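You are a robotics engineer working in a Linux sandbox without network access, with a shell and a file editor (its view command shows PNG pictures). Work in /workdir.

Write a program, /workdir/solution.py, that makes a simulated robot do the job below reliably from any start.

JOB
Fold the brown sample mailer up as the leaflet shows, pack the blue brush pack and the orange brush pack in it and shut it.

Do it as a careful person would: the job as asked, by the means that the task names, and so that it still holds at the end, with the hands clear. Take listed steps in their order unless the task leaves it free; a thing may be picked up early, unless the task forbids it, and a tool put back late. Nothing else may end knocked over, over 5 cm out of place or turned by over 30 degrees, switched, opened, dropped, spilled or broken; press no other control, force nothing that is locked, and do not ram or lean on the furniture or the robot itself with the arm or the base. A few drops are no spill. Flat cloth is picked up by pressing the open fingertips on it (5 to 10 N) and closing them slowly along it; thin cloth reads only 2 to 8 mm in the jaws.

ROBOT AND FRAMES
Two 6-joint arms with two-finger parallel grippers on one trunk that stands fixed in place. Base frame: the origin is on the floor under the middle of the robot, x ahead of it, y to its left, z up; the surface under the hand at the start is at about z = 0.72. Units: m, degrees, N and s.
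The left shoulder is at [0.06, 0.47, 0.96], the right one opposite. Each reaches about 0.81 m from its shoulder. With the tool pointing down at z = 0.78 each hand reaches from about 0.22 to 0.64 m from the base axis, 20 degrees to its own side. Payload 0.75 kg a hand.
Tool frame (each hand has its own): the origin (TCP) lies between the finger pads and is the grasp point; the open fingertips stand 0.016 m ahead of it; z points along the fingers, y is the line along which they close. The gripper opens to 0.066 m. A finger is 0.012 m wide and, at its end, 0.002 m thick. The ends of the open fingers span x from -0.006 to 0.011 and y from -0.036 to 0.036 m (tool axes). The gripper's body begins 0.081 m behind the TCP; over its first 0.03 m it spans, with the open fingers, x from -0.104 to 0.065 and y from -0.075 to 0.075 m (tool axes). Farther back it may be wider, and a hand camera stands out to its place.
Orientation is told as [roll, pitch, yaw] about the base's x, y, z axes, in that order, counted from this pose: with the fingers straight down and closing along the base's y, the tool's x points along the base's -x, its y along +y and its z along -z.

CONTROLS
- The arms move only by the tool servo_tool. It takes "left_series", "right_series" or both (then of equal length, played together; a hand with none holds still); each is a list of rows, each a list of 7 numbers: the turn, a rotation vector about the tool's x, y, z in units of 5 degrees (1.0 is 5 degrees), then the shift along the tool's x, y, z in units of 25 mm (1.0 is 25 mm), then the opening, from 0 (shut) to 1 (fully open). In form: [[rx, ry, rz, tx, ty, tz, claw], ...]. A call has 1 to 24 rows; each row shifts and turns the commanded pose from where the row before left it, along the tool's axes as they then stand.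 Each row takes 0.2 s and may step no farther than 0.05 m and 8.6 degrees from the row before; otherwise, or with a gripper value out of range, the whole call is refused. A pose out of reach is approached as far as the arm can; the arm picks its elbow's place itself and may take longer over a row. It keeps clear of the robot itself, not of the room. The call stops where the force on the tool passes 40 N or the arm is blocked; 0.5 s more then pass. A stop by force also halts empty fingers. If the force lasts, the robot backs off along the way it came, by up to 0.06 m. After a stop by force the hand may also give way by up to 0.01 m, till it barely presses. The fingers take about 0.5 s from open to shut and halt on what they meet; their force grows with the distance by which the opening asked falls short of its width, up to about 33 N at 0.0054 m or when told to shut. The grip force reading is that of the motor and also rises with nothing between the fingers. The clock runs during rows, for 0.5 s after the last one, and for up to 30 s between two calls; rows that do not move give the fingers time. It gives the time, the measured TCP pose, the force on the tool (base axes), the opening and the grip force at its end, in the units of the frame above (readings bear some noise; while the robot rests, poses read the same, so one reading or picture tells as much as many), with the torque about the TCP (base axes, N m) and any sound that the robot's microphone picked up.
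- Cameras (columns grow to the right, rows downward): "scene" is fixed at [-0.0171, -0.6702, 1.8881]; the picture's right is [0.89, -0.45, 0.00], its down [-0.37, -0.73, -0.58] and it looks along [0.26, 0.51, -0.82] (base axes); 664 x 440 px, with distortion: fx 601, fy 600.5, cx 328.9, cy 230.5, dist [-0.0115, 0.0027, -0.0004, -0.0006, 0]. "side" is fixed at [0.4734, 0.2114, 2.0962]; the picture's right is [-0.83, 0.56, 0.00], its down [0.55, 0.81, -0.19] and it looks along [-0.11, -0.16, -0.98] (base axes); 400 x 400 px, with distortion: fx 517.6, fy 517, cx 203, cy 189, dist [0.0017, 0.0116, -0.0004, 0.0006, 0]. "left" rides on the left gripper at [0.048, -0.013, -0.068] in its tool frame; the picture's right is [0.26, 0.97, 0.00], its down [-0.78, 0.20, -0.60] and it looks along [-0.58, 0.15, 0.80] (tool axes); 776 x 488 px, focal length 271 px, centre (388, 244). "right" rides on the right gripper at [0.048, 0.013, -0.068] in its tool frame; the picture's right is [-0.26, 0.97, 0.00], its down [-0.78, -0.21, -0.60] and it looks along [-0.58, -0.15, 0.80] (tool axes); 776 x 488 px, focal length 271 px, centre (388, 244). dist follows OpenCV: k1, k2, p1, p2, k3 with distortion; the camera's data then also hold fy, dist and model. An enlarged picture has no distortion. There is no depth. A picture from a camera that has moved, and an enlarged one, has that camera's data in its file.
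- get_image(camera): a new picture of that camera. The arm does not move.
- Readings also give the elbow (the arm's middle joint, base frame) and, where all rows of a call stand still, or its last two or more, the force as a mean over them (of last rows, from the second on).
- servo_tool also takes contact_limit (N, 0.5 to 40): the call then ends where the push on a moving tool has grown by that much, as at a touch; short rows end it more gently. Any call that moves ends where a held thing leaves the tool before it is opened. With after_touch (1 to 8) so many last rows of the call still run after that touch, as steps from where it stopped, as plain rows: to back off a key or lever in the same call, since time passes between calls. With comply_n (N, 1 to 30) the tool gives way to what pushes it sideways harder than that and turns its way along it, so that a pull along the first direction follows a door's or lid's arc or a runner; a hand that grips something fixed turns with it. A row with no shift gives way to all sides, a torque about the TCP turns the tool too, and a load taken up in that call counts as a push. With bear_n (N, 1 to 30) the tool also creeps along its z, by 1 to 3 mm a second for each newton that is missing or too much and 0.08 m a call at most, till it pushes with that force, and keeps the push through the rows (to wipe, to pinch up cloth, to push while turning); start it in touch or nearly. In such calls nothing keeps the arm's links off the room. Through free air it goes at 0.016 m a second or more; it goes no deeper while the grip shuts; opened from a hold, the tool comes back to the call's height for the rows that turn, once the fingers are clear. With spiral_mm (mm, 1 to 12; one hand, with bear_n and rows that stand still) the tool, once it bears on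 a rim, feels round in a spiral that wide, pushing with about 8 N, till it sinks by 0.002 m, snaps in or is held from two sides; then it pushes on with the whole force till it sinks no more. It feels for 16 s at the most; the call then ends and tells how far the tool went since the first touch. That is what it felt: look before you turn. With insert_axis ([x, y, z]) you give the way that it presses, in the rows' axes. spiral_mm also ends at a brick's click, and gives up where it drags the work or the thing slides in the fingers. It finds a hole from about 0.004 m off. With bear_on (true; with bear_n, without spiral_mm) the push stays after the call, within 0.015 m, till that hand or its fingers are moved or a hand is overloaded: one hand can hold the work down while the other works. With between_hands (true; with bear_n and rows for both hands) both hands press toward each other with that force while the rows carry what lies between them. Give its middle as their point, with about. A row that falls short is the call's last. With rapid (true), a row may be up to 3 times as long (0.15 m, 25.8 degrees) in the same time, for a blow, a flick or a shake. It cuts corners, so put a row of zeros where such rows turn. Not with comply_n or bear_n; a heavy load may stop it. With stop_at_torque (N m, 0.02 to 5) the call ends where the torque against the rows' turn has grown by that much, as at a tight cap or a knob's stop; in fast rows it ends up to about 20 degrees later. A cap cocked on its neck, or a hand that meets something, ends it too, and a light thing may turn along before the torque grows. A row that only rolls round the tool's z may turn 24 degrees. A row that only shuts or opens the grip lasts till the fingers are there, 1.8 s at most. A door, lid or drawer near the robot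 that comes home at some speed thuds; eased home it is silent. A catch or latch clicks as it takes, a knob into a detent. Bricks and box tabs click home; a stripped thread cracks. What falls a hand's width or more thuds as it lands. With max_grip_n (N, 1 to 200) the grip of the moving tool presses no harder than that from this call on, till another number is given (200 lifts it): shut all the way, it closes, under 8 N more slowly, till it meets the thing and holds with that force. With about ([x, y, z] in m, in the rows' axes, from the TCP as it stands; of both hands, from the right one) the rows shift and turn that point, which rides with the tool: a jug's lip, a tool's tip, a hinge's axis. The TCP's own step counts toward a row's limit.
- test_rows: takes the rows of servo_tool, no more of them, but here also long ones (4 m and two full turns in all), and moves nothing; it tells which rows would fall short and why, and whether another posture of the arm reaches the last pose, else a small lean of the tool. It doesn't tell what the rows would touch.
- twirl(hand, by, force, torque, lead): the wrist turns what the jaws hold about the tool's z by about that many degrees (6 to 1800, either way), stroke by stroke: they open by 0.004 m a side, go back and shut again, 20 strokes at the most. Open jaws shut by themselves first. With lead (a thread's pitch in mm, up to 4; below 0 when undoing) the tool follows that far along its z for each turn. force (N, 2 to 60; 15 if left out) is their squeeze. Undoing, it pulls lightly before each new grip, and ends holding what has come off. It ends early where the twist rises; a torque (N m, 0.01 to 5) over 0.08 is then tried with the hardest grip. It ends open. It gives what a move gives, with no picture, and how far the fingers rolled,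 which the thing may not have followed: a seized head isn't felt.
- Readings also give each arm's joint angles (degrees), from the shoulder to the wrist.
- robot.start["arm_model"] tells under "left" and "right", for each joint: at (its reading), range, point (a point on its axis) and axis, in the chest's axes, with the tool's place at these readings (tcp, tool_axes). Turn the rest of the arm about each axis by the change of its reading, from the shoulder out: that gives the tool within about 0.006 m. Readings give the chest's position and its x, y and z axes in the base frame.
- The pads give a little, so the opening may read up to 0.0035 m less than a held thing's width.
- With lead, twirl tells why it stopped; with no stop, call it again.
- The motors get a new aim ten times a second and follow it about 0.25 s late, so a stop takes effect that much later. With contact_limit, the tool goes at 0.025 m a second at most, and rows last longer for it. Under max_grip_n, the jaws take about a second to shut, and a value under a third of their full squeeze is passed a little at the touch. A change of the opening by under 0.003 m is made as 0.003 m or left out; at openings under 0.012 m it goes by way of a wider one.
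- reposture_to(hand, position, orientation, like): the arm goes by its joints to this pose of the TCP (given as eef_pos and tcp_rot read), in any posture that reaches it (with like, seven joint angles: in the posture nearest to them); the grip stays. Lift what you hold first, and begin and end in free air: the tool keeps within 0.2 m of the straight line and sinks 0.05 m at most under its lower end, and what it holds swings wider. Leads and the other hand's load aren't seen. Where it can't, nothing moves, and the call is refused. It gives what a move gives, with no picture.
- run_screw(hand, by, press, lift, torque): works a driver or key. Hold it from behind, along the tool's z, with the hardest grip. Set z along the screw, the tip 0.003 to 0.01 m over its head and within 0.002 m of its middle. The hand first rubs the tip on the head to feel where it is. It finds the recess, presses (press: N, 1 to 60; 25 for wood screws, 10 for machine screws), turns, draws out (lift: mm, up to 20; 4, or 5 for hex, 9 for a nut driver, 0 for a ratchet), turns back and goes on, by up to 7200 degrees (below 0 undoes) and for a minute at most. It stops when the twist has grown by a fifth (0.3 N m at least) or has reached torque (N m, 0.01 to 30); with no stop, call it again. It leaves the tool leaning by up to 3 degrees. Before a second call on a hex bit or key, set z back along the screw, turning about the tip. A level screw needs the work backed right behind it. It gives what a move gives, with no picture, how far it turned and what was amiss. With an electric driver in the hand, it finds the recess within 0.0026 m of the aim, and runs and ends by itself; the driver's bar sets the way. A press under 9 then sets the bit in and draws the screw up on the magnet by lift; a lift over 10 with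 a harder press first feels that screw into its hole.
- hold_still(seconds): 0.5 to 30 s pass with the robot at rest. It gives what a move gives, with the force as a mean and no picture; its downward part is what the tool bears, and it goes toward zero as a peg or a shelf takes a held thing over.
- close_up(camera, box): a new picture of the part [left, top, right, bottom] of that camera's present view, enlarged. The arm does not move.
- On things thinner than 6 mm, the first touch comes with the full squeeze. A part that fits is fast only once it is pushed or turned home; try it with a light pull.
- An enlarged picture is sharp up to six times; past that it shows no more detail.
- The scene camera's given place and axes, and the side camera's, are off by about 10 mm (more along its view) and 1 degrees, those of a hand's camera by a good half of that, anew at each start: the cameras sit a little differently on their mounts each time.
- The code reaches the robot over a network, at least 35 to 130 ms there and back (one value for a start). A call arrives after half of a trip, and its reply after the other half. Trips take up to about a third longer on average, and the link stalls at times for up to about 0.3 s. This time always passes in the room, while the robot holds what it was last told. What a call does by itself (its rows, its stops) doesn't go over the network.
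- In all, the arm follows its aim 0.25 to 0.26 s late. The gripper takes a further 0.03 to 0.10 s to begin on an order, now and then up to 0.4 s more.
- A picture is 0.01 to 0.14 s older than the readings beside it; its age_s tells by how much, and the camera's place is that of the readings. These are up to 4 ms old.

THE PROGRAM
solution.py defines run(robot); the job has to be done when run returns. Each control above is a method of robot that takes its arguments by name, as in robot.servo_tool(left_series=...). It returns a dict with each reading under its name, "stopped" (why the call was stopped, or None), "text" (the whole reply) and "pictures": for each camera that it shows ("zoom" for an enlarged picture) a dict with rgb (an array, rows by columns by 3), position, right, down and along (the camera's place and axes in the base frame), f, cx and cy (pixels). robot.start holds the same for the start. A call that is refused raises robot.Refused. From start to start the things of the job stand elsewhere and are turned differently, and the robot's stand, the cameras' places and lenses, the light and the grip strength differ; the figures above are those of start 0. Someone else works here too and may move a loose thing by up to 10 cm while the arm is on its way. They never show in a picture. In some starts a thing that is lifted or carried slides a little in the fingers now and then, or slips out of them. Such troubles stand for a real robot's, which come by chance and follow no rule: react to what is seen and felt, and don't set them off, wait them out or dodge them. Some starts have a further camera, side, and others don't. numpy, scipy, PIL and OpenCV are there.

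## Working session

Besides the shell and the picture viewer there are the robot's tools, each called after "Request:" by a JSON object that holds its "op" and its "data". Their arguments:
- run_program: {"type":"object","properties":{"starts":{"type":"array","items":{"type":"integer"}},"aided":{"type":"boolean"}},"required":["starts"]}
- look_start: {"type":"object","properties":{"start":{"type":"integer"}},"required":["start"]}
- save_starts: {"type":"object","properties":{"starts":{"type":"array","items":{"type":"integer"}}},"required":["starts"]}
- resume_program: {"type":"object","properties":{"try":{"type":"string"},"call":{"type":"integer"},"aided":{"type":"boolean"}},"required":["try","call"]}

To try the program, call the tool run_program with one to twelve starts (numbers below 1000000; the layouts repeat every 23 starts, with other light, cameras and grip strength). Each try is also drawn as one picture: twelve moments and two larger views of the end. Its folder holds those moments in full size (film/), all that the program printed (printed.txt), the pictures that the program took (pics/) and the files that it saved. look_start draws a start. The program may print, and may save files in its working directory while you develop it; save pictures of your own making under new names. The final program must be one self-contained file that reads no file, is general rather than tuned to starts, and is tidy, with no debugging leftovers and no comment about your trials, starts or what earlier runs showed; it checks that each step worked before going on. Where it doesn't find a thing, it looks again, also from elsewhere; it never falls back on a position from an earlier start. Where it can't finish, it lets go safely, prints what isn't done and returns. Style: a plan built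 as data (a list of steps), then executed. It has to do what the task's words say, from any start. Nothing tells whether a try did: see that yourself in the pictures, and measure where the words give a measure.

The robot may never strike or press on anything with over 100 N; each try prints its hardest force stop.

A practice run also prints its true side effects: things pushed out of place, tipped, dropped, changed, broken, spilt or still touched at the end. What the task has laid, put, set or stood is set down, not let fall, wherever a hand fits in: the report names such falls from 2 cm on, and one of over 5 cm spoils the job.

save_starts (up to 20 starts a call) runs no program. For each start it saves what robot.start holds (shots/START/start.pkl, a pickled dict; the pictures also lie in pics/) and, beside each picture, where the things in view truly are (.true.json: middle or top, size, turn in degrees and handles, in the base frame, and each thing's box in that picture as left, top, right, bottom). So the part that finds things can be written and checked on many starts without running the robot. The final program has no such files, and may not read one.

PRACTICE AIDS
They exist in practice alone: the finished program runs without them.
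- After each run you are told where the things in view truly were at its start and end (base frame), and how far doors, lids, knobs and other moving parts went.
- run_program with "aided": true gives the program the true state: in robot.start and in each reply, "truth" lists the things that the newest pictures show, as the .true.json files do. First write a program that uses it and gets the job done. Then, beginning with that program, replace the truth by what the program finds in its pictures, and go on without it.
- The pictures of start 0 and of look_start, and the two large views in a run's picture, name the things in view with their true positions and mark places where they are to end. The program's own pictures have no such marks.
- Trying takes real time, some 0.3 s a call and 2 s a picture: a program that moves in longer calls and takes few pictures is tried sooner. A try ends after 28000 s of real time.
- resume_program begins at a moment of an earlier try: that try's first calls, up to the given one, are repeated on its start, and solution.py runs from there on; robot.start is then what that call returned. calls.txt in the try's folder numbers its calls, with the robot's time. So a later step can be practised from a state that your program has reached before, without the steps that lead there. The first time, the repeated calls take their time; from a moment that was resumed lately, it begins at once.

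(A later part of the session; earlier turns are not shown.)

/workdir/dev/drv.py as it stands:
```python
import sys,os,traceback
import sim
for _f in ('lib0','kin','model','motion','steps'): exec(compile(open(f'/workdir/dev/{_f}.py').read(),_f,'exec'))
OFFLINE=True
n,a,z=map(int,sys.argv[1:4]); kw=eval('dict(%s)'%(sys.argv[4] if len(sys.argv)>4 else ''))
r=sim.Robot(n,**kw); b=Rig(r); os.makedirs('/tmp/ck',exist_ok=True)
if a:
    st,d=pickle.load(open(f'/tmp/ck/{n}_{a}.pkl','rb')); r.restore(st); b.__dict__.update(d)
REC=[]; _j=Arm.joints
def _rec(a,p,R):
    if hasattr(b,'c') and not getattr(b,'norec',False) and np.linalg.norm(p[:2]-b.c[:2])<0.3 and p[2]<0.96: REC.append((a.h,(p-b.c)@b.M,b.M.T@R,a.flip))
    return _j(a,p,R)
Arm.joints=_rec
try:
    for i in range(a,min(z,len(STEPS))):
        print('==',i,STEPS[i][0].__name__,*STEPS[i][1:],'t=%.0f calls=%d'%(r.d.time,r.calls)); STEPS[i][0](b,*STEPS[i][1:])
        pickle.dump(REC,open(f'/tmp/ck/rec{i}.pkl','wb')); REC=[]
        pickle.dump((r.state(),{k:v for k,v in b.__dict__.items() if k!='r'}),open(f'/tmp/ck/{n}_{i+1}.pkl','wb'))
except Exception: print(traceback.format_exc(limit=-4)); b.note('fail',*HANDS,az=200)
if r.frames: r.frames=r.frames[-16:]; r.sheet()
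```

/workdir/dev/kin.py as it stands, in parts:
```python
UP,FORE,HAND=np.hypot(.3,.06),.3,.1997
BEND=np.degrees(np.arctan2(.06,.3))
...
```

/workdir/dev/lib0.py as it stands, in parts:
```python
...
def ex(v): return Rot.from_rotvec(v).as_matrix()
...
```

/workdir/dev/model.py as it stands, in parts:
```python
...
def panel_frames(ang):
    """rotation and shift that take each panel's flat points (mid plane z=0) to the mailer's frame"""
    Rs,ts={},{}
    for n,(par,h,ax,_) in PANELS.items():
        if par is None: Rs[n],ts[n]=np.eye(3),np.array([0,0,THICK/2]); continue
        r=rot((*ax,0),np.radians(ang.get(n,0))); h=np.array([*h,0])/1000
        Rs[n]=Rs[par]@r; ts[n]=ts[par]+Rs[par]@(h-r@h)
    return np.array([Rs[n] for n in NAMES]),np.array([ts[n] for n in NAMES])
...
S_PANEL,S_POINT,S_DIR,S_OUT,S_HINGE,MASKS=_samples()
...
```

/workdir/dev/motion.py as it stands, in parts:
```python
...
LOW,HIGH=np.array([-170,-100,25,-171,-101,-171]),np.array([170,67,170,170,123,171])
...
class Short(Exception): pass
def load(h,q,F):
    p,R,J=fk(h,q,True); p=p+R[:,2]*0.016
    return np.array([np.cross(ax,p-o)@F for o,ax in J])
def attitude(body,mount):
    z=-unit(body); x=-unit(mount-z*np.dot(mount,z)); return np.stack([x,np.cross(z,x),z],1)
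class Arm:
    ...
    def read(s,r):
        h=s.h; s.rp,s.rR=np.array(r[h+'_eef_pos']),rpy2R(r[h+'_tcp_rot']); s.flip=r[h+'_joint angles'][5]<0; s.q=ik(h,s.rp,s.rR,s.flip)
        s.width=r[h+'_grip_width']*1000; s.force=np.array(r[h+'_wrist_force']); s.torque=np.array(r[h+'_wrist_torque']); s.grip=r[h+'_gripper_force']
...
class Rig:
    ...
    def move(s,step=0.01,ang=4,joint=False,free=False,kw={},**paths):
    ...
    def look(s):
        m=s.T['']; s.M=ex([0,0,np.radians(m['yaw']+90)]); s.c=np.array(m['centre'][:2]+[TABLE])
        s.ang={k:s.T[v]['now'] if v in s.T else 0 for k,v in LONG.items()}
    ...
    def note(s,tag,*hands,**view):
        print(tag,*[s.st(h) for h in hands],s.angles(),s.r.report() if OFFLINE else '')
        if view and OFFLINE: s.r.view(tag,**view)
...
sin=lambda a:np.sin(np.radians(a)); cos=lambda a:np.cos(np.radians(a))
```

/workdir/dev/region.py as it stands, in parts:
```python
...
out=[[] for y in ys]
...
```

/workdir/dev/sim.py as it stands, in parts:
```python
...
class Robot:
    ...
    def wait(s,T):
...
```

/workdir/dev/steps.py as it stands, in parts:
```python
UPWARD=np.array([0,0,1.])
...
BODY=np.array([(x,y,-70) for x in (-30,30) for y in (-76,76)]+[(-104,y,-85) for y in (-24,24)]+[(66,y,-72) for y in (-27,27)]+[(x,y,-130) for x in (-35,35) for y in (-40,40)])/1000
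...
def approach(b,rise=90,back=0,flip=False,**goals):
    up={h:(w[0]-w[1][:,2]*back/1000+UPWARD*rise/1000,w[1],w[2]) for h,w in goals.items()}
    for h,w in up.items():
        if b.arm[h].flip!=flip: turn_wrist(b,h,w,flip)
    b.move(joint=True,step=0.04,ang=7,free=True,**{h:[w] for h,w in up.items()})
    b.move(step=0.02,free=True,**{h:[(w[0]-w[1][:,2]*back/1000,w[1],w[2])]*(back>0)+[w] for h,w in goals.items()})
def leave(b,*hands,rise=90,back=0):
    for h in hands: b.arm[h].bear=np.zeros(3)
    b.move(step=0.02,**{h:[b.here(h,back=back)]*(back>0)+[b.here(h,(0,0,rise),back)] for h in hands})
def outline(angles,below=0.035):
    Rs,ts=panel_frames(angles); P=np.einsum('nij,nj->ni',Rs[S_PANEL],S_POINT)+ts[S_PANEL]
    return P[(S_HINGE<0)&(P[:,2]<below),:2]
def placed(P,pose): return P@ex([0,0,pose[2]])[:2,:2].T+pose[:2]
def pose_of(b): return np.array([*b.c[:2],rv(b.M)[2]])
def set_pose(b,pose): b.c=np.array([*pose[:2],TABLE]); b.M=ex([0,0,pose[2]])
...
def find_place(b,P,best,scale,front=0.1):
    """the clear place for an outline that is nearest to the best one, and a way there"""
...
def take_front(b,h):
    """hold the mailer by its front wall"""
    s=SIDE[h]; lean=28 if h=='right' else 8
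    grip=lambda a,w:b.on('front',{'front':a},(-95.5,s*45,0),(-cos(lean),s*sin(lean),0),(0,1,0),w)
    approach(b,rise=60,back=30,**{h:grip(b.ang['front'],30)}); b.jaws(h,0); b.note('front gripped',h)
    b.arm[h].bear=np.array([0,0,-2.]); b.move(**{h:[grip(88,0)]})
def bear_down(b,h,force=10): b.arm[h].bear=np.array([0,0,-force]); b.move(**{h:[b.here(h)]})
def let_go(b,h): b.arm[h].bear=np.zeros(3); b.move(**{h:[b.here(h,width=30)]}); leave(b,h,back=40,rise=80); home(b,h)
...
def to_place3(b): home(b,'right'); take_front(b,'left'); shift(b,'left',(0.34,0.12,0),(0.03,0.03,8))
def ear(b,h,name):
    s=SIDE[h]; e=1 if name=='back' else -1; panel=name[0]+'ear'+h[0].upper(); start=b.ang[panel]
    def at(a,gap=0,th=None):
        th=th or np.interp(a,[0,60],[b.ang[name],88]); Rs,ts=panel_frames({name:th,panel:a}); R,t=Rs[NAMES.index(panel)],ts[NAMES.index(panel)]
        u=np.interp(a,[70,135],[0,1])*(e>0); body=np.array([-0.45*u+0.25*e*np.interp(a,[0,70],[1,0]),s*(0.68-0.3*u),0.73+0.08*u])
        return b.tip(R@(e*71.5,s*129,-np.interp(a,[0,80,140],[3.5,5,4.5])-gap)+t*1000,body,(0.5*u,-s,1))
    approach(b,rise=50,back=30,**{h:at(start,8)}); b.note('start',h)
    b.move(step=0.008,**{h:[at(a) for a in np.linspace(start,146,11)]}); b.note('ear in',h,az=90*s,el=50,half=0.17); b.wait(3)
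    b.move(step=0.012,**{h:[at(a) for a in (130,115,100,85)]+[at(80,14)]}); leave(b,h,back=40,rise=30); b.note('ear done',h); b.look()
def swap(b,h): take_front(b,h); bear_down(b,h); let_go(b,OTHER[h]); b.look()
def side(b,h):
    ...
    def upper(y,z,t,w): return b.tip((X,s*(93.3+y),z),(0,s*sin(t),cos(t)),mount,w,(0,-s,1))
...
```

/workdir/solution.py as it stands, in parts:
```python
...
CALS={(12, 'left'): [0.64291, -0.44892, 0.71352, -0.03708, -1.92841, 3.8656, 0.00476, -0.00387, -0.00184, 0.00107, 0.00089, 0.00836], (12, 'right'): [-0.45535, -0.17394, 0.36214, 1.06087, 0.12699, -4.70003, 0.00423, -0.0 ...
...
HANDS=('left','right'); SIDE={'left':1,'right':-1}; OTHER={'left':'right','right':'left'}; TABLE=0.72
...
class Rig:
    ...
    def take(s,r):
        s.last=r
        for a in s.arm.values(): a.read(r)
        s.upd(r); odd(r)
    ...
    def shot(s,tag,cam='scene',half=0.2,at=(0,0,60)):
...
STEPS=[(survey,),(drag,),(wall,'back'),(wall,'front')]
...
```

View /workdir/start0/pics/000_scene.png

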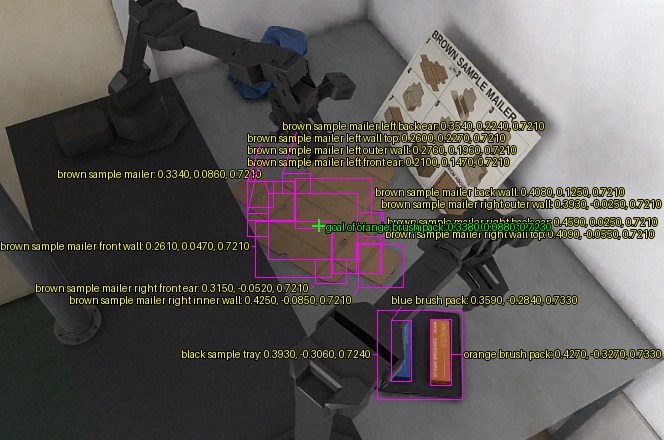

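```bash
cd /workdir/dev; cat region.py; cat > t6.py <<'E'
import sys
for _f in ('lib0','kin','model','motion','steps'): exec(open(f'/workdir/dev/{_f}.py').read())
LAY=json.load(open('lay.json'))
class B: pass
for n,l in enumerate(LAY):
    b=B(); set_pose(b,np.array(l['m'])); b.tray=np.array([*l['tray'][:2],np.radians(l['tray'][2])]); x=placed(outline({}),pose_of(b))[:,0]; b.span=x.min(),x.max(); out=[pose_of(b)]
    for P,best,sc,fr in ((outline({}),(0.36,0.15,-12),(0.015,0.03,10),0.172),(outline({'front':85}),(0.335,0.18,-2),(0.02,0.03,4),0.145),(outline({'front':85,'back':85}),(0.34,0.12,0),(0.03,0.03,8),0.14)):
        w=find_place(b,P,best,sc,fr)
        if w: set_pose(b,w[-1])
        out.append(pose_of(b))
    print(n,*[(o*[1,1,57.3]).round(3) for o in out],np.round(b.span,3),(b.tray*[1,1,57.3]).round(2))
E
python3 t6.py; ls /tmp/ck | head -50 | tr '\n' ' '
```

```text
import sys
for _f in ('lib0','kin','model','motion'): exec(open(f'/workdir/dev/{_f}.py').read())
def ikv(h,p,R,flip):
    sg=1 if h=='left' else -1; w=p-HAND*R[:,:,2]-[.06,.47*sg,.96]
    az=np.arctan2(w[:,1],w[:,0]); r=np.hypot(w[:,0],w[:,1]); c=(r*r+w[:,2]**2-UP*UP-FORE*FORE)/(2*UP*FORE); e=np.arccos(np.clip(c,-1,1)); a=np.arctan2(r,w[:,2])-np.arctan2(FORE*np.sin(e),UP+FORE*np.cos(e))
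    Q=Rot.from_euler('ZY',np.stack([az,a+e],1)).as_matrix().transpose(0,2,1)@R
    q6=np.arccos(np.clip(Q[:,2,2],-1,1)); q5=np.arctan2(Q[:,1,2],Q[:,0,2]); q7=np.arctan2(Q[:,2,1],-Q[:,2,0])
    if flip: q5,q6,q7=q5-np.sign(q5)*np.pi,-q6,q7-np.sign(q7)*np.pi
    return np.degrees(np.stack([-sg*az,a,e,-sg*q5,q6,-q7*sg],1))+[0,-BEND,BEND,0,0,0]
BODY=np.array([(x,y,z) for x in(-30,30) for y in(-76,76) for z in(-70,-100)]+[(-104,y,z) for y in(-24,24) for z in(-85,-135)]+[(66,y,z) for y in(-27,27) for z in(-72,-95)]+[(x,y,-230) for x in(-35,35) for y in(-40,40)])/1000
rec=sum((pickle.load(open(f'/tmp/ck/rec{i}.pkl','rb')) for i in sys.argv[1].split(',')),[]); yaws=eval(sys.argv[2]); xs=np.arange(0.29,0.42,0.02); ys=np.arange(*eval(sys.argv[3]) if len(sys.argv)>3 else (0.04,0.27,0.03))
print('    x:',*['%5.2f'%x for x in xs])
out=[[] for y in ys]
for yaw in yaws:
    M=ex([0,0,np.radians(yaw)])
    for j,y in enumerate(ys):
        row=''
        for x in xs:
            worst=(99,'')
            for h in HANDS:
                for fl in (False,True):
                    S=[r for r in rec if r[0]==h and r[3]==fl]
                    if not S: continue
                    p=np.array([r[1] for r in S])@M.T+[x,y,.72]; R=M@np.array([r[2] for r in S]); q=ikv(h,p,R,fl)
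                    m=np.minimum(q-LOW,HIGH-q); m[:,4]=np.minimum(m[:,4],abs(q[:,4])-10); m=m.min(0); worst=min(worst,(m.min(),h[0]+str(m.argmin()+1)))
                    B=p[:,None]+BODY@R.transpose(0,2,1); worst=min(worst,((np.maximum(B[...,0]-0.175,B[...,2]-0.848).min()*300),h[0]+'P'))
            row+='%3d%s '%(np.floor(max(worst[0],-99)),worst[1])
        out[j].append(row)
for j,y in enumerate(ys): print('y%5.2f'%y,'| '.join(out[j]))
0 [ 0.334  0.086 27.92 ] [  0.335   0.15  -26.002] [ 0.33  0.18 -2.  ] [0.34 0.12 0.  ] [0.183 0.604] [  0.39  -0.31 -32.  ]
1 [  0.41    0.248 -12.544] [ 0.355  0.17  -8.001] [ 0.335  0.18  -2.   ] [ 0.33  0.12 -2.  ] [0.278 0.688] [  0.5   -0.1  -76.01]
2 [  0.348   0.292 -21.952] [  0.35    0.19  -22.002] [ 0.335  0.24  -2.   ] [  0.315   0.14  -16.001] [0.203 0.623] [   0.42   -0.1  -100.01]
3 [0.324 0.267 0.409] [  0.33    0.18  -28.002] [ 0.325  0.23  -2.   ] [  0.315   0.14  -16.001] [0.21  0.597] [  0.39  -0.14 150.01]
4 [ 0.432  0.188 21.649] [  0.36    0.15  -12.001] [ 0.335  0.18  -2.   ] [0.34 0.12 0.  ] [0.288 0.707] [ 0.56 -0.26 33.  ]
5 [  0.321   0.132 -16.95 ] [  0.33    0.19  -28.002] [ 0.325  0.18  -2.   ] [ 0.325  0.13  -6.   ] [0.183 0.599] [ 0.44 -0.16 54.  ]
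6 [  0.352   0.166 -36.141] [  0.34    0.15  -26.002] [ 0.335  0.18  -2.   ] [ 0.325  0.13  -2.   ] [0.184 0.609] [   0.38   -0.21 -161.01]
7 [  0.344   0.21  -10.689] [  0.345   0.15  -14.001] [ 0.335  0.18  -2.   ] [0.34 0.12 0.  ] [0.214 0.622] [  0.44  -0.22 -28.  ]
8 [ 0.464  0.268 16.833] [0.365 0.19  0.   ] [0.365 0.19  0.   ] [0.365 0.12  0.   ] [0.326 0.742] [   0.52   -0.06 -182.01]
9 [ 0.397  0.228 -3.748] [ 0.36  0.17 -4.  ] [ 0.335  0.18  -2.   ] [0.34 0.12 0.  ] [0.277 0.672] [   0.51   -0.12 -221.02]
10 [0.342 0.155 8.039] [  0.345   0.15  -20.001] [ 0.335  0.18  -2.   ] [0.34 0.12 0.  ] [0.216 0.619] [  0.42  -0.26 -11.  ]
11 [  0.322   0.207 -13.44 ] [  0.335   0.17  -30.002] [ 0.325  0.2   -2.   ] [  0.315   0.15  -18.001] [0.188 0.6  ] [ 0.4  -0.14 81.01]
12 [ 0.359  0.101 30.939] [ 0.35   0.15  -8.001] [ 0.335  0.18  -2.   ] [0.34 0.12 0.  ] [0.205 0.625] [   0.44   -0.24 -160.01]
13 [ 0.382  0.165 26.062] [  0.36    0.15  -12.001] [ 0.335  0.18  -2.   ] [0.34 0.12 0.  ] [0.233 0.653] [  0.45  -0.24 -33.  ]
14 [0.408 0.193 1.401] [  0.36    0.15  -12.001] [ 0.335  0.18  -2.   ] [0.34 0.12 0.  ] [0.292 0.681] [   0.56   -0.18 -257.02]
15 [ 0.373  0.281 -3.534] [  0.36    0.16  -12.001] [ 0.335  0.18  -2.   ] [ 0.335  0.12  -2.   ] [0.254 0.648] [ 0.49 -0.13 68.01]
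16 [ 0.339  0.137 16.054] [  0.345   0.15  -22.002] [ 0.335  0.18  -2.   ] [0.34 0.12 0.  ] [0.202 0.617] [  0.4   -0.25 143.01]
17 [ 0.442  0.205 18.188] [  0.36    0.15  -12.001] [ 0.345  0.18  -2.   ] [0.34 0.12 0.  ] [0.302 0.719] [ 0.57 -0.17 30.  ]
18 [0.364 0.235 1.098] [  0.36    0.15  -12.001] [ 0.335  0.18  -2.   ] [0.34 0.12 0.  ] [0.248 0.637] [ 0.45 -0.2  33.  ]
19 [0.406 0.164 4.346] [  0.36    0.15  -12.001] [ 0.335  0.18  -2.   ] [0.34 0.12 0.  ] [0.286 0.681] [   0.48   -0.23 -268.02]
0_1.pkl 0_2.pkl 0_3.pkl 0_4.pkl 10_1.pkl 10_2.pkl 10_3.pkl 10_4.pkl 11_1.pkl 11_2.pkl 11_3.pkl 11_4.pkl 12_1.pkl 12_2.pkl 12_3.pkl 12_4.pkl 12_5.pkl 12_6.pkl 17_1.pkl 17_2.pkl 17_3.pkl 17_4.pkl 1_1.pkl 1_2.pkl 1_3.pkl 1_4.pkl 2_1.pkl 2_2.pkl 2_3.pkl 2_4.pkl 3_1.pkl 3_2.pkl 3_3.pkl 3_4.pkl 4_1.pkl 4_2.pkl 4_3.pkl 4_4.pkl 5_1.pkl 5_2.pkl 5_3.pkl 5_4.pkl 6_1.pkl 6_2.pkl 6_3.pkl 6_4.pkl 8_1.pkl 8_2.pkl 8_3.pkl 8_4.pkl 
```

```bash
cd /workdir/dev; cat > plan.py <<'E'
from scipy.ndimage import distance_transform_edt
from scipy.spatial import cKDTree
OUTSIDE=np.array([distance_transform_edt(m==0) for m in MASKS],np.float32)
def edges(*spans,step=14):
    G=np.stack(np.meshgrid(*[np.linspace(a,b,max(2,int((b-a)/step)+1)) for a,b in spans],indexing='ij'),-1); k=np.zeros(G.shape[:3],int)
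    k[[0,-1]]+=1; k[:,[0,-1]]+=1; k[:,:,[0,-1]]+=1; return G[k>=2]
def hand_points(h,width=0):
    y=-13*SIDE[h]; P=[edges((-30,30),(-76,76),(-100,-70)),edges((-104,-30),(-24,24),(-135,-81)),edges((30,66),(y-14,y+14),(-95,-72)),edges((-30,30),(-40,40),(-280,-130),step=30)]
    for t in np.arange(22,86,8):
        x0,x1,y=[np.interp(t,[0,20,56,66],v) for v in ((-1,-9,-24,-28),(9,16,30,34),(2,10.6,26,26))]; P.append([(x,s*(y+width/2),16-t) for x in (x0,4,x1) for s in (1,-1)])
    return np.vstack(P)
def clearance(P,angles,pushed=None):
    """how far sets of points (mm, mailer frame) keep from the raised panels, and how deep they reach through the pushed one"""
    Rs,ts=panel_frames(angles); d=P[...,2].copy(); through=np.zeros(len(P))
    for n,R,t,out in zip(NAMES,Rs,ts*1000,OUTSIDE):
        if R[2,2]>0.99 and t[2]<8 and n!=pushed: continue
        q=(P-t)@R; u=q[...,:2]+[130,240]; c=np.clip(u,0,[419,479]); beside=out[c[...,0].astype(int),c[...,1].astype(int)]+np.abs(u-c).sum(-1)
        if n==pushed: through=np.where((beside<2)&(q[...,2]<25),q[...,2]+2,0).max(1)
        else: d=np.minimum(d,np.hypot(beside,q[...,2]))
    return d.min(-1),np.maximum(through,0)
def ikv(h,p,R,flip):
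    sg=SIDE[h]; w=p-HAND*R[:,:,2]-[.06,.47*sg,.96]
    az=np.arctan2(w[:,1],w[:,0]); r=np.hypot(w[:,0],w[:,1]); c=(r*r+w[:,2]**2-UP*UP-FORE*FORE)/(2*UP*FORE); e=np.arccos(np.clip(c,-1,1)); a=np.arctan2(r,w[:,2])-np.arctan2(FORE*np.sin(e),UP+FORE*np.cos(e))
    Q=Rot.from_euler('ZY',np.stack([az,a+e],1)).as_matrix().transpose(0,2,1)@R
    q6=np.arccos(np.clip(Q[:,2,2],-1,1)); q5=np.arctan2(Q[:,1,2],Q[:,0,2]); q7=np.arctan2(Q[:,2,1],-Q[:,2,0])
    if flip: q5,q6,q7=q5-np.sign(q5)*np.pi,-q6,q7-np.sign(q7)*np.pi
    return np.degrees(np.stack([-sg*az,a,e,-sg*q5,q6,-q7*sg],1))+[0,-BEND,BEND,0,0,0]
def room(b,h,p,R,flip):
    """joint angles for poses, and how many degrees they have to spare"""
    q=ikv(h,p,R,flip)-b.arm[h].cal[:6]; B=p[:,None]+BODY@R.transpose(0,2,1)
    return q,np.minimum.reduce([(q-LOW).min(1),(HIGH-q).min(1),abs(q[:,4])-12,300*np.maximum(B[...,0]-0.175,B[...,2]-0.85).min(1)])
def tilted(t,az): return ex(np.radians(t)*np.array([-sin(az),cos(az),0]))
ATTITUDES=np.array([tilted(t,az)@attitude(UPWARD,np.array([cos(r),sin(r),0])) for t in range(0,66,8) for az in np.linspace(0,360,int(30*sin(t))+1,endpoint=False) for r in range(0,360,20)])
def steer(b,h,stations,keep=400):
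    """for each station (poses, opening, angles, pushed panel, dislike) pick the pose that keeps the hand clear and the joints free"""
    p,R=b.arm[OTHER[h]].goal; other=cKDTree(((p-b.c)*1000+hand_points(OTHER[h],b.arm[OTHER[h]].claw)@R.T)@b.M); plans=[]
    for flip in (False,True):
        trail=[]
        for p,R,width,angles,pushed,dislike in stations:
            q,spare=room(b,h,p,R,flip); i=np.nonzero(spare>0)[0]
            if not len(i): break
            P=((p[i,None]-b.c)*1000+hand_points(h,width)@R[i].transpose(0,2,1))@b.M; gap,through=clearance(P,{**b.ang,**angles},pushed)
            apart=other.query(P[:,::3],distance_upper_bound=60)[0].min(1)
            cost=(np.maximum(16-gap,0)/3)**2+(through/2)**2+(np.maximum(45-apart,0)/5)**2+(np.maximum(12-spare[i],0)/4)**2+(dislike+np.zeros(len(p)))[i]
            if trail:
                links=total[:,None]+(((last[:,None]-q[i][None]).astype(np.float32)/20)**2).sum(-1); came=links.argmin(0); cost=cost+links.min(0)
            else: came=i*0
            k=np.argsort(cost)[:keep]; total,last=cost[k],q[i[k]]; trail.append((i[k],came[k],gap[k]))
        else:
            j=0; way=[]; gaps=[]
            for (i,came,gap),st in zip(trail[::-1],stations[::-1]): way.insert(0,(st[0][i[j]],st[1][i[j]],st[2])); gaps.insert(0,int(gap[j])); j=came[j]
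            plans.append((total[0]+3*(flip!=b.arm[h].flip),flip,way,gaps))
    if not plans: raise Short('no way for the %s hand'%h)
    cost,flip,way,gaps=min(plans,key=lambda x:x[0])
    print('   steer %.0f'%cost,flip,gaps,*['(%.0f,%.0f,%.0f)'%(np.degrees(np.arccos(-R[2,2])),np.degrees(np.arctan2(-R[1,2],-R[0,2])),np.degrees(np.arctan2(-R[1,0],-R[0,0]))) for R in [b.M.T@w[1] for w in way[::3]]])
    return way,flip
def poke(b,P,angles,pushed,dislike=0):
    """a station for the shut fingertips at P, in any attitude"""
    R=b.M@ATTITUDES; return b.c+(b.M@P-R@[4,0,16])/1000,R,0,angles,pushed,dislike
def point(panel,angles,P):
    Rs,ts=panel_frames(angles); i=NAMES.index(panel); return Rs[i]@P+ts[i]*1000
E
python3 - <<'E'
import re
s=open('/workdir/dev/steps.py').read()
a=s.index('def ear(b'); z=s.index('def swap(')
s=s[:a]+'''def ear(b,h,name):
    s=SIDE[h]; e=1 if name=='back' else -1; panel=name[0]+'ear'+h[0].upper(); start=b.ang[panel]
    def at(a,gap=0,rise=0):
        A={name:np.interp(a,[0,60],[b.ang[name],88]),panel:a}
        return poke(b,point(panel,A,(e*71.5,s*129,-4.5-gap))+UPWARD*rise,A,panel)
    way,flip=steer(b,h,[at(start,16,60),at(start,8)]+[at(a) for a in np.linspace(start,146,9)]+[at(a) for a in (120,98,80)]+[at(80,14),at(80,24,65)])
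    approach(b,rise=30,flip=flip,**{h:way[0]}); b.move(step=0.02,**{h:way[1:2]}); b.note('start',h)
    b.move(step=0.012,ang=6,**{h:way[2:11]}); b.note('ear in',h,az=90*s,el=50,half=0.17); b.wait(3)
    b.move(step=0.02,ang=7,**{h:way[11:]}); b.note('ear done',h); b.look()
'''+s[z:]
open('/workdir/dev/steps.py','w').write(s)
s=open('/workdir/dev/drv.py').read().replace("'motion','steps'","'motion','plan','steps'"); open('/workdir/dev/drv.py','w').write(s)
E
time python3 drv.py 12 5 10
```

```text
Traceback (most recent call last):
  File "/workdir/dev/drv.py", line 3, in <module>
    for _f in ('lib0','kin','model','motion','plan','steps'): exec(compile(open(f'/workdir/dev/{_f}.py').read(),_f,'exec'))
                                                              ~~~~^^^^^^^^^^^^^^^^^^^^^^^^^^^^^^^^^^^^^^^^^^^^^^^^^^^^^^^^^
  File "plan", line 33, in <module>
NameError: name 'UPWARD' is not defined

real	0m0.842s
user	0m0.677s
sys	0m0.176s
```

```bash
cd /workdir/dev; sed -i '1d' steps.py; sed -i '1i UPWARD=np.array([0,0,1.])' plan.py; time python3 drv.py 12 5 10
```

```text
== 5 ear right back t=179 calls=81
   steer 31 False [13, 16, 17, 17, 18, 18, 18, 18, 12, 7, 5, 10, 13, 15, 13, 21] (56,-86,-154) (48,-94,-167) (48,-94,-167) (48,-94,179) (48,-94,179) (48,-94,-167)
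start r[  66 -129   20] F[0 0 0] w0 front=88 |m [0 0] 0 t0 L.tipp>front:33 L.tipm>front:33 R.tipm>bearR:4
ear in r[ 29 -63  20] F[-1 -5  1] w0 back=88 bearR=139 |m [2 3] 1 t0 L.tipp>front:35 L.tipm>front:35 R.tipm>bearR:4 R.tipp>bearR:1 R.cam>wingR:2
ear done r[  19 -125   88] F[0 0 0] w0 back=84 bearR=82 |m [1 2] 1 t0 L.tipp>front:35 L.tipm>front:35 R.cam>wingR:1 R.tipp>bearR:1 R.tipm>bearR:3
== 6 ear right front t=207 calls=90
   steer 29 False [46, 15, 20, 20, 21, 21, 20, 16, 12, 9, 5, 12, 14, 20, 20, 60] (64,-67,128) (56,-86,70) (56,-101,81) (56,-101,81) (56,-101,81) (56,-101,81)
start r[ -59 -128   30] F[ 0 -7 10] w0 fearR=10 |m [-1  0] -0 t0 L.tipp>front:34 L.tipm>front:33 R.tipm>fearR:10 R.finm>fearR:6
ear in r[-23 -64  19] F[ 1 -4  0] w0 fearR=136 |m [1 0] 0 t0 L.tipp>front:34 L.tipm>front:36 R.finm>fearR:1 R.tipm>fearR:2 R.tipp>fearR:4
ear done r[ -19 -125   88] F[0 0 0] w0 fearR=80 |m [0 0] -0 t0 L.tipp>front:36 L.tipm>front:34 R.tipp>fearR:5 R.cam>innerR:5
== 7 swap right t=231 calls=98
front gripped r[-53 -45  45] F[ 0 -1  0] w3  |m [0 0] -0 t0 L.tipp>front:33 L.tipm>front:33 R.tipp>front:33 R.tipm>front:33
  ! stopped: force
Traceback (most recent call last):
  File "steps", line 133, in let_go
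  File "steps", line 31, in leave
  File "motion", line 71, in move
  File "motion", line 56, in send
Short: force

fail l[-68  75 113] F[0 0 0] w30 r[-57 -45  48] F[2 0 2] w2 outerL=2 outerR=-2 |m [-4 -1] 0 t1 L.tipp>front:35 L.tipm>front:36 R.tipp>front:40 R.tipm>front:39 L.cam>right.mount:36
real	0m22.460s
user	0m21.075s
sys	0m0.286s
```

```bash
cd /workdir/dev; python3 - <<'E'
s=open('/workdir/dev/steps.py').read()
s=s.replace('''[at(start,16,60),at(start,8)]+[at(a) for a in np.linspace(start,146,9)]+[at(a) for a in (120,98,80)]+[at(80,14),at(80,24,65)])
    approach(b,rise=30,flip=flip,**{h:way[0]}); b.move(step=0.02,**{h:way[1:2]}); b.note('start',h)
    b.move(step=0.012,ang=6,**{h:way[2:11]}); b.note('ear in',h,az=90*s,el=50,half=0.17); b.wait(3)
    b.move(step=0.02,ang=7,**{h:way[11:]}); b.note('ear done',h); b.look()''','''[at(start,8)]+[at(a) for a in np.linspace(start,146,9)]+[at(a) for a in (120,98,80)]+[at(80,14)])
    approach(b,rise=55,back=45,flip=flip,**{h:way[0]}); b.note('start',h)
    b.move(step=0.012,ang=6,**{h:way[1:10]}); b.note('ear in',h,az=90*s,el=50,half=0.17); b.wait(3)
    b.move(step=0.02,ang=7,**{h:way[10:]}); leave(b,h,back=45,rise=55); b.note('ear done',h); b.look()''')
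s=s.replace("def swap(b,h): take_front(b,h); bear_down(b,h); let_go(b,OTHER[h]); b.look()","def swap(b,h): let_go(b,OTHER[h]); b.look(); take_front(b,h); bear_down(b,h); b.look()")
open('/workdir/dev/steps.py','w').write(s)
E
time python3 drv.py 12 5 11
```

```text
== 5 ear right back t=179 calls=81
   steer 29 False [16, 17, 17, 18, 18, 18, 18, 12, 7, 5, 10, 13, 15, 13] (48,-94,-151) (48,-94,-167) (48,-94,-167) (48,-94,-167) (48,-94,179)
start r[  66 -129   20] F[0 0 0] w0 front=88 |m [0 0] 0 t0 L.tipp>front:33 L.tipm>front:33 R.tipm>bearR:1
ear in r[ 29 -63  20] F[-2 -3  2] w0 back=88 bearR=140 |m [2 3] 1 t0 L.tipp>front:35 L.tipm>front:35 R.tipm>bearR:4 R.tipp>bearR:1 R.cam>wingR:1
ear done r[  15 -148  108] F[0 0 0] w0 back=84 bearR=82 |m [1 2] 1 t0 L.tipp>front:35 L.tipm>front:35 R.cam>wingR:1 R.tipp>bearR:1 R.tipm>bearR:5
== 6 ear right front t=207 calls=90
   steer 27 False [20, 20, 20, 21, 21, 20, 16, 12, 9, 5, 12, 13, 20, 20] (56,-86,70) (56,-101,47) (56,-101,81) (64,-93,72) (56,-101,81)
start r[ -66 -130   20] F[ 0 -2  0] w0 fearR=1 |m [-1 -1] -0 t0 L.tipp>front:33 L.tipm>front:33 R.tipm>fearR:3
ear in r[-23 -64  20] F[ 1 -4  0] w0 fearR=137 |m [1 0] 0 t0 L.tipp>front:35 L.tipm>front:36 R.tipm>fearR:2 R.tipp>fearR:6
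ear done r[ -24 -151  103] F[0 0 0] w0 fearR=80 |m [0 0] -0 t0 L.tipp>front:35 L.tipm>front:34 R.tipp>fearR:3 R.cam>innerR:4
== 7 swap right t=231 calls=97
front gripped r[-57 -45  45] F[0 0 0] w3 front=83 |m [0 0] -0 t0 L.tipp>front:0 R.tipp>front:33 R.tipm>front:33
== 8 ear left back t=248 calls=105
   steer 24 False [17, 17, 18, 16, 19, 23, 15, 14, 10, 5, 13, 14, 23, 22] (48,94,151) (40,108,-176) (48,110,-160) (48,110,-174) (40,108,-176)
start l[ 58 131  21] F[0 0 0] w0 front=88 |m [0 0] 0 t0 R.tipp>front:36 R.tipm>front:37
ear in l[28 65 20] F[ 0  5 -1] w0 back=82 bearL=131 |m [ 4 -3] -1 t0 R.tipp>front:36 R.tipm>front:37 L.tipp>bearL:4 L.tipm>bearL:1
ear done l[  8 143 112] F[0 0 0] w0 back=84 bearL=76 |m [ 4 -3] -1 t0 R.tipp>front:36 R.tipm>front:36 L.tipp>bearL:4 L.tipm>bearL:1
== 9 ear left front t=266 calls=111
   steer 26 False [14, 14, 14, 27, 27, 18, 14, 10, 12, 8, 12, 12, 23, 24] (48,78,131) (40,90,147) (48,94,167) (48,78,176) (48,110,-131)
start l[-64 131  21] F[0 4 1] w0 fearL=6 |m [0 0] 0 t0 R.tipp>front:35 R.tipm>front:35 L.tipm>fearL:6
ear in l[-23  65  21] F[1 8 1] w0 fearL=141 |m [ 2 -1] -0 t0 R.tipp>front:35 R.tipm>front:38 L.tipm>fearL:4 L.tipp>fearL:4
ear done l[-28 146 108] F[0 0 0] w0 fearL=83 |m [0 0] 0 t0 R.tipp>front:35 R.tipm>front:35 L.tipp>fearL:7 L.tipm>fearL:2
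== 10 side left t=286 calls=118
low l[-25 198   4] F[-8  4 37] w66  |m [-1  1] 0 t0 R.tipp>front:35 R.tipm>front:35 L.tipm>table:37
bite l[-23 193   4] F[0 5 1] w63 outerL=4 topL=-4 innerL=-4 |m [-1  1] 0 t0 L.tipm>table:11 R.tipp>front:33 R.tipm>front:33 L.tipm>innerL:6 L.tipp>topL:1
pried l[-23 170  53] F[0 4 2] w58 back=81 fearL=85 bearL=80 outerL=52 innerL=-51 |m [-1  1] 0 t0 R.tipp>front:33 R.tipm>front:33 L.tipm>innerL:7 L.tipp>topL:0 L.tipp>innerL:3
let go l[-23 168  57] F[0 0 0] w66 back=84 fearL=83 bearL=76 outerL=28 topL=-37 innerL=-15 |m [-1  0] -0 t0 R.tipp>front:36 R.tipm>front:35 L.tipp>innerL:27 L.tipm>innerL:39
Traceback (most recent call last):
  File "steps", line 151, in side
  File "motion", line 64, in move
  File "/workdir/dev/drv.py", line 12, in _rec
    return _j(a,p,R)
  File "motion", line 26, in joints
Short: left joint limit [  24.   10.  136.   19.   31. -172.]

fail l[-23 168  57] F[0 0 0] w66 r[-54 -43  45] F[ 0 -1 13] w3  |m [-1  0] -0 t0 
real	0m44.315s
user	0m42.312s
sys	0m0.903s
```

View /workdir/pics/m.png

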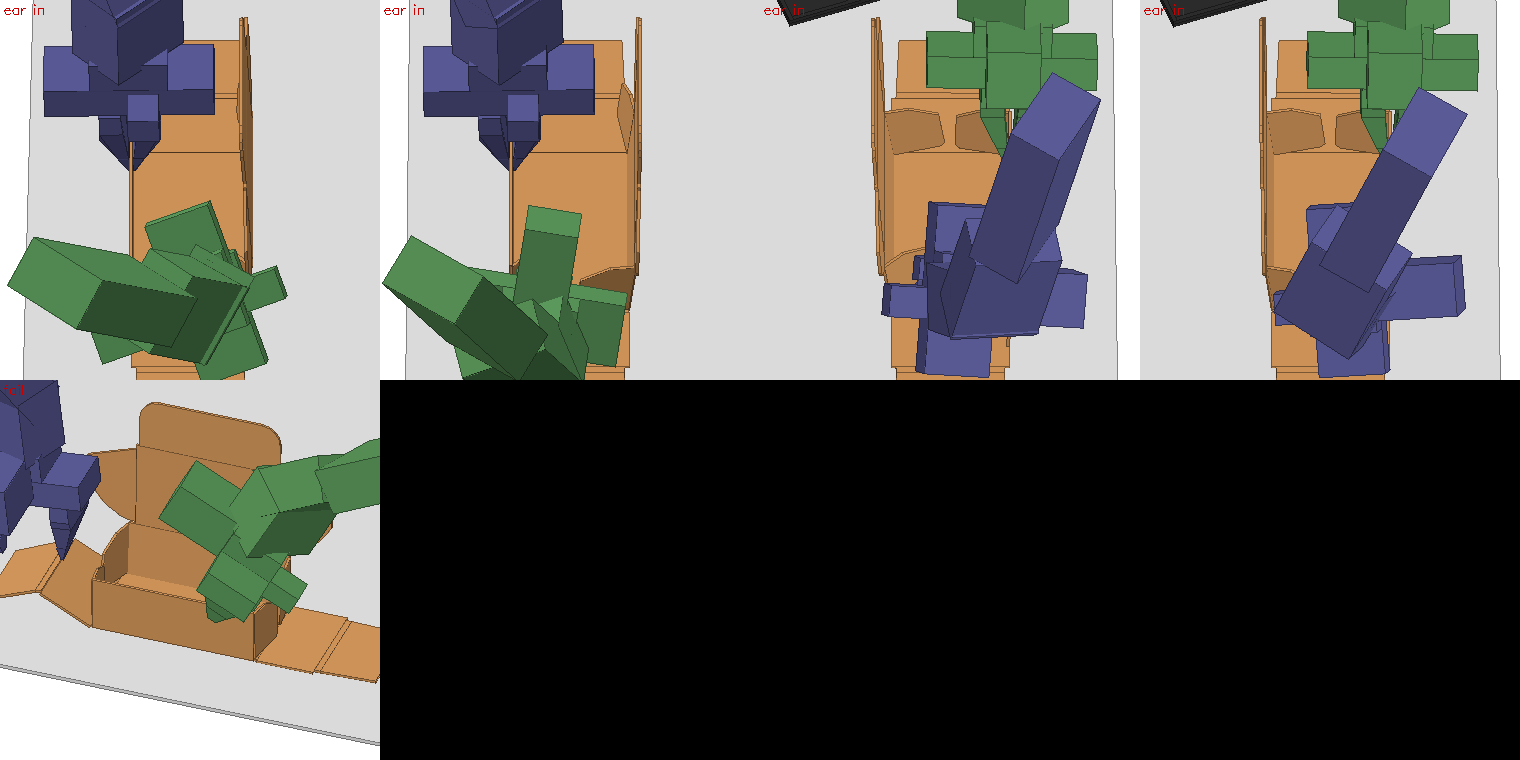

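```bash
cd /workdir/dev; cat > rem.py <<'E'
class Counted:
    def __init__(s,r,n): s.__dict__.update(r=r,n=n)
    def __getattr__(s,k):
        v=getattr(s.r,k)
        if k in('start','Refused'): return v
        def f(**kw): s.n+=1; return v(**kw)
        return f
def run(robot):
    import base64,traceback
    r=Counted(robot,0); b=Rig(r)
    if STATE:
        n,d,arms=pickle.loads(base64.b64decode(STATE)); r.n=n; b.__dict__.update(d)
        for h in HANDS: b.arm[h].__dict__.update(arms[h])
        b.take(robot.start)
    else:
        for h in HANDS: b.arm[h].cal=np.array(CALS[START,h]); b.arm[h].goal=b.arm[h].pose
    try:
        for i in range(FROM,min(TO,len(STEPS))):
            st=STEPS[i]; print('==',i,st[0].__name__,*st[1:],b.last['clock'],r.n); st[0](b,*st[1:])
            if i>=SHOT: b.shot('s%d'%i,half=0.2)
            pickle.dump((r.n,{k:v for k,v in b.__dict__.items() if k not in('r','arm','last')},{h:b.arm[h].__dict__ for h in HANDS}),open('st%d.pkl'%(i+1),'wb'))
    except Exception as e:
        print(traceback.format_exc(limit=-3)); b.note('fail',*HANDS); b.shot('fail')
E
cat > go.py <<'E'
"""go.py start|rundir from to [shot-from] [extra files]: build solution.py for a remote test"""
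import sys,base64,pickle,glob
w,a,z=sys.argv[1],int(sys.argv[2]),int(sys.argv[3]); shot=int(sys.argv[4]) if len(sys.argv)>4 else a; st=''; start=w
if a:
    d=glob.glob(f'/workdir/runs/{w}*')[0]; f=glob.glob(f'{d}/**/st{a}.pkl',recursive=True)[0]; raw=open(f,'rb').read(); st=base64.b64encode(raw).decode(); start=d.split('start')[-1]; print('resume',d,'call',pickle.loads(raw)[0])
src=''.join(open(f'/workdir/dev/{f}.py').read()+'\n' for f in ['lib0','kin','model','cals','motion','plan','steps']+sys.argv[5:]+['rem'])
open('/workdir/solution.py','w').write(src+f'STATE={st!r}; FROM={a}; TO={z}; SHOT={shot}; START={int("".join(c for c in start if c.isdigit()))}\n')
E
python3 go.py 12 0 10 2
```

```text
(no output)
```

Request:
{"op": "run_program", "data": {"starts": [12], "aided": true}}

```text
start 12: the program ran to its end; ended at 137 s after 58 calls; force stops 0; side effects: mailer left back ear is still touched; mailer right inner is still touched; picture: runs/032_start12/film.png
truly, at the start (base frame, m): brown sample mailer middle [0.359, 0.101, 0.721], turned -59.0 degrees; blue brush pack middle [0.473, -0.228, 0.733], turned -70.0 degrees; brown sample mailer inside top [0.362, 0.103, 0.723], turned -59.0 degrees; orange brush pack middle [0.398, -0.256, 0.733], turned -70.0 degrees; black sample tray middle [0.435, -0.242, 0.724], turned -160.0 degrees; brown sample mailer front wall middle [0.288, 0.058, 0.721], turned to 0.0 degrees (shut 90.0, open 0.0); brown sample mailer left outer wall middle [0.295, 0.208, 0.721], turned to -0.0 degrees (shut 90.0, open 0.0); brown sample mailer back wall middle [0.43, 0.143, 0.721], turned to -0.0 degrees (shut 90.0, open 0.0); brown sample mailer left front ear middle [0.231, 0.155, 0.721], turned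 to -0.0 degrees (shut 90.0, open 0.0); brown sample mailer left back ear middle [0.371, 0.239, 0.721], turned to 0.0 degrees (shut 90.0, open 0.0); brown sample mailer left wall top middle [0.277, 0.238, 0.721], turned to -0.0 degrees (shut 90.0, open 0.0); brown sample mailer right outer wall middle [0.423, -0.007, 0.721], turned to -0.0 degrees (shut 90.0, open 0.0); brown sample mailer right front ear middle [0.347, -0.038, 0.721], turned to -0.0 degrees (shut 90.0, open 0.0); brown sample mailer left inner wall middle [0.259, 0.267, 0.721], turned to -0.0 degrees (shut 90.0, open 0.0); brown sample mailer right back ear middle [0.487, 0.046, 0.721], turned to 0.0 degrees (shut 90.0, open 0.0); brown sample mailer right inner wall middle [0.459, -0.066, 0.721], turned to -0.0 degrees (shut 90.0, open 0.0)
truly, at the end (base frame, m): brown sample mailer middle [0.365, 0.132, 0.722], turned -83.0 degrees; blue brush pack middle [0.473, -0.228, 0.733], turned -70.0 degrees; brown sample mailer inside top [0.369, 0.132, 0.723], turned -83.0 degrees; orange brush pack middle [0.398, -0.256, 0.733], turned -70.0 degrees; brown sample mailer left back ear middle [0.433, 0.248, 0.736], turned to 40.4 degrees (shut 90.0, open 0.0); brown sample mailer right inner wall middle [0.389, -0.061, 0.721], turned to 0.3 degrees (shut 90.0, open 0.0); brown sample mailer right wall top middle [0.384, -0.027, 0.722], turned to -0.3 degrees (shut 90.0, open 0.0); brown sample mailer left lid wing middle [0.516, 0.256, 0.722], turned to 0.3 degrees (shut 90.0, open 0.0); brown sample mailer right outer wall middle [0.38, 0.008, 0.722], turned to -0.1 degrees (shut 90.0, open 0.0); brown sample mailer left outer wall middle [0.35, 0.256, 0.722], turned to 0.2 degrees (shut 90.0, open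 0.0); brown sample mailer right back ear middle [0.46, 0.03, 0.722], turned to 0.4 degrees (shut 90.0, open 0.0); brown sample mailer back wall middle [0.448, 0.142, 0.722], turned to -0.0 degrees (shut 90.0, open 0.0); brown sample mailer left wall top middle [0.346, 0.29, 0.722], turned to 0.3 degrees (shut 90.0, open 0.0); brown sample mailer lid middle [0.529, 0.152, 0.722], turned to 0.1 degrees (shut 90.0, open 0.0); brown sample mailer left inner wall middle [0.342, 0.324, 0.722], turned to -0.0 degrees (shut 90.0, open 0.0); brown sample mailer right front ear middle [0.298, 0.01, 0.722], turned to 0.2 degrees (shut 90.0, open 0.0)
truly, parts that move: brown sample mailer front wall turns from 90 (shut) to 0 (open) degrees: 0 at the start, 0 to 0.8 on the way, 0.8 at the end; brown sample mailer left outer wall turns from 90 (shut) to 0 (open) degrees: -0 at the start, -0 to 0.2 on the way, 0.2 at the end; brown sample mailer back wall turns from 90 (shut) to 0 (open) degrees: -0 at the start, -0 to 0.1 on the way, -0 at the end; brown sample mailer left front ear turns from 90 (shut) to 0 (open) degrees: -0 at the start, -0 to 0.1 on the way, 0.1 at the end; brown sample mailer left back ear turns from 90 (shut) to 0 (open) degrees: 0 at the start, 0 to 71.5 on the way, 40.4 at the end; brown sample mailer left wall top turns from 90 (shut) to 0 (open) degrees: -0 at the start, -0 to 0.5 on the way, 0.3 at the end; brown sample mailer right outer wall turns from 90 (shut) to 0 (open) degrees: -0 at the start, -0.1 to 0.2 on the way, -0.1 at the end; brown sample mailer right front ear turns from 90 (shut) to 0 (open) degrees: -0 at the start, -0 to 0.2 on the way, 0.2 at the end
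== 0 survey 0.0 0
== 1 drag 2.8 2
dragged [ 0.35   0.15  -8.001] l[  3 117   4] F[-9 -1 14] w0 r[   4 -214    1] F[4 3 0] w0  |m [ 19 -10] 16 t0 
== 2 front_wall 23.2 12
held r[ 15 -55   7] F[ 8  7 14] w0  |m [ 0 -1] 0 t0 
low l[-87  43   5] F[ 0  4 13] w66  |m [-1 -2] 0 t0 
bite l[-87  42   4] F[-11   7  16] w64  |m [-1 -2] 0 t0 
pried l[-56  43  54] F[ 0  0 -2] w8  |m [-1 -2] -1 t0 
let go l[-55  43  55] F[ 0  0 -1] w66  |m [-1 -2] -1 t0 
under l[-89  45   6] F[-1  1  2] w66  |m [-1 -2] -1 t0 
pinched l[-57  42  45] F[-1  1 -2] w0  |m [-1 -2] -1 t0 
carried to [ 0.335  0.18  -2.   ] l[-56  42  44] F[ 2 -1  0] w0  |m [ 30 -48] 9 t0 
over l[-18  44  26] F[-4  2  1] w0  |m [ 30 -48] 9 t0 
off l[-58  44  44] F[ 1 -1 -2] w40  |m [ 30 -48] 9 t0 
== 3 back_wall 88.4 38
low l[ 80 111   5] F[-6  5  9] w66  |m [0 1] 0 t0 
bite l[ 79 107   4] F[-5  7  7] w58  |m [0 1] 0 t0 
pried l[81 85 49] F[-1  2  4] w38 bearL=72 |m [2 1] 0 t0 
let go l[81 83 49] F[ 1  0 -1] w66 bearL=34 |m [2 1] 0 t0 
before l[ 97 135  34] F[-2  0  0] w66  |m [0 0] 0 t0 
  ! stopped in row 21 (left hand): the held thing left the tool; the commanded pose is now the measured one
Traceback (most recent call last):
  File "solution.py", line 447, in back_wall
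    b.move(step=0.006,**{h:[fork(18,36,-6,26),fork(32,34,-3,14),fork(46,30,-1.5,0),fork(46,16,-1.5,0),fork(46,16,-1.5,0,8),fork(46,16,-1.35,0,2.7)]})
    ~~~~~~^^^^^^^^^^^^^^^^^^^^^^^^^^^^^^^^^^^^^^^^^^^^^^^^^^^^^^^^^^^^^^^^^^^^^^^^^^^^^^^^^^^^^^^^^^^^^^^^^^^^^^^^^^^^^^^^^^^^^^^^^^^^^^^^^^^^^^^^^^^
  File "solution.py", line 220, in move
    s.send(orders,**kw)
    ~~~~~~^^^^^^^^^^^^^
  File "solution.py", line 205, in send
    if s.last['stopped'] or 'out of reach' in s.last['text']: raise Short(s.last['stopped'])
                                                              ^^^^^^^^^^^^^^^^^^^^^^^^^^^^^^
<run_path>.Short: stopped in row 21 (left hand): the held thing left the tool; the commanded pose is now the measured one

fail l[99 98 14] F[-1 -1  1] w4 r[  19 -204    6] F[-2 -3  7] w0 bearL=40 |m [0 0] 0 t0
```

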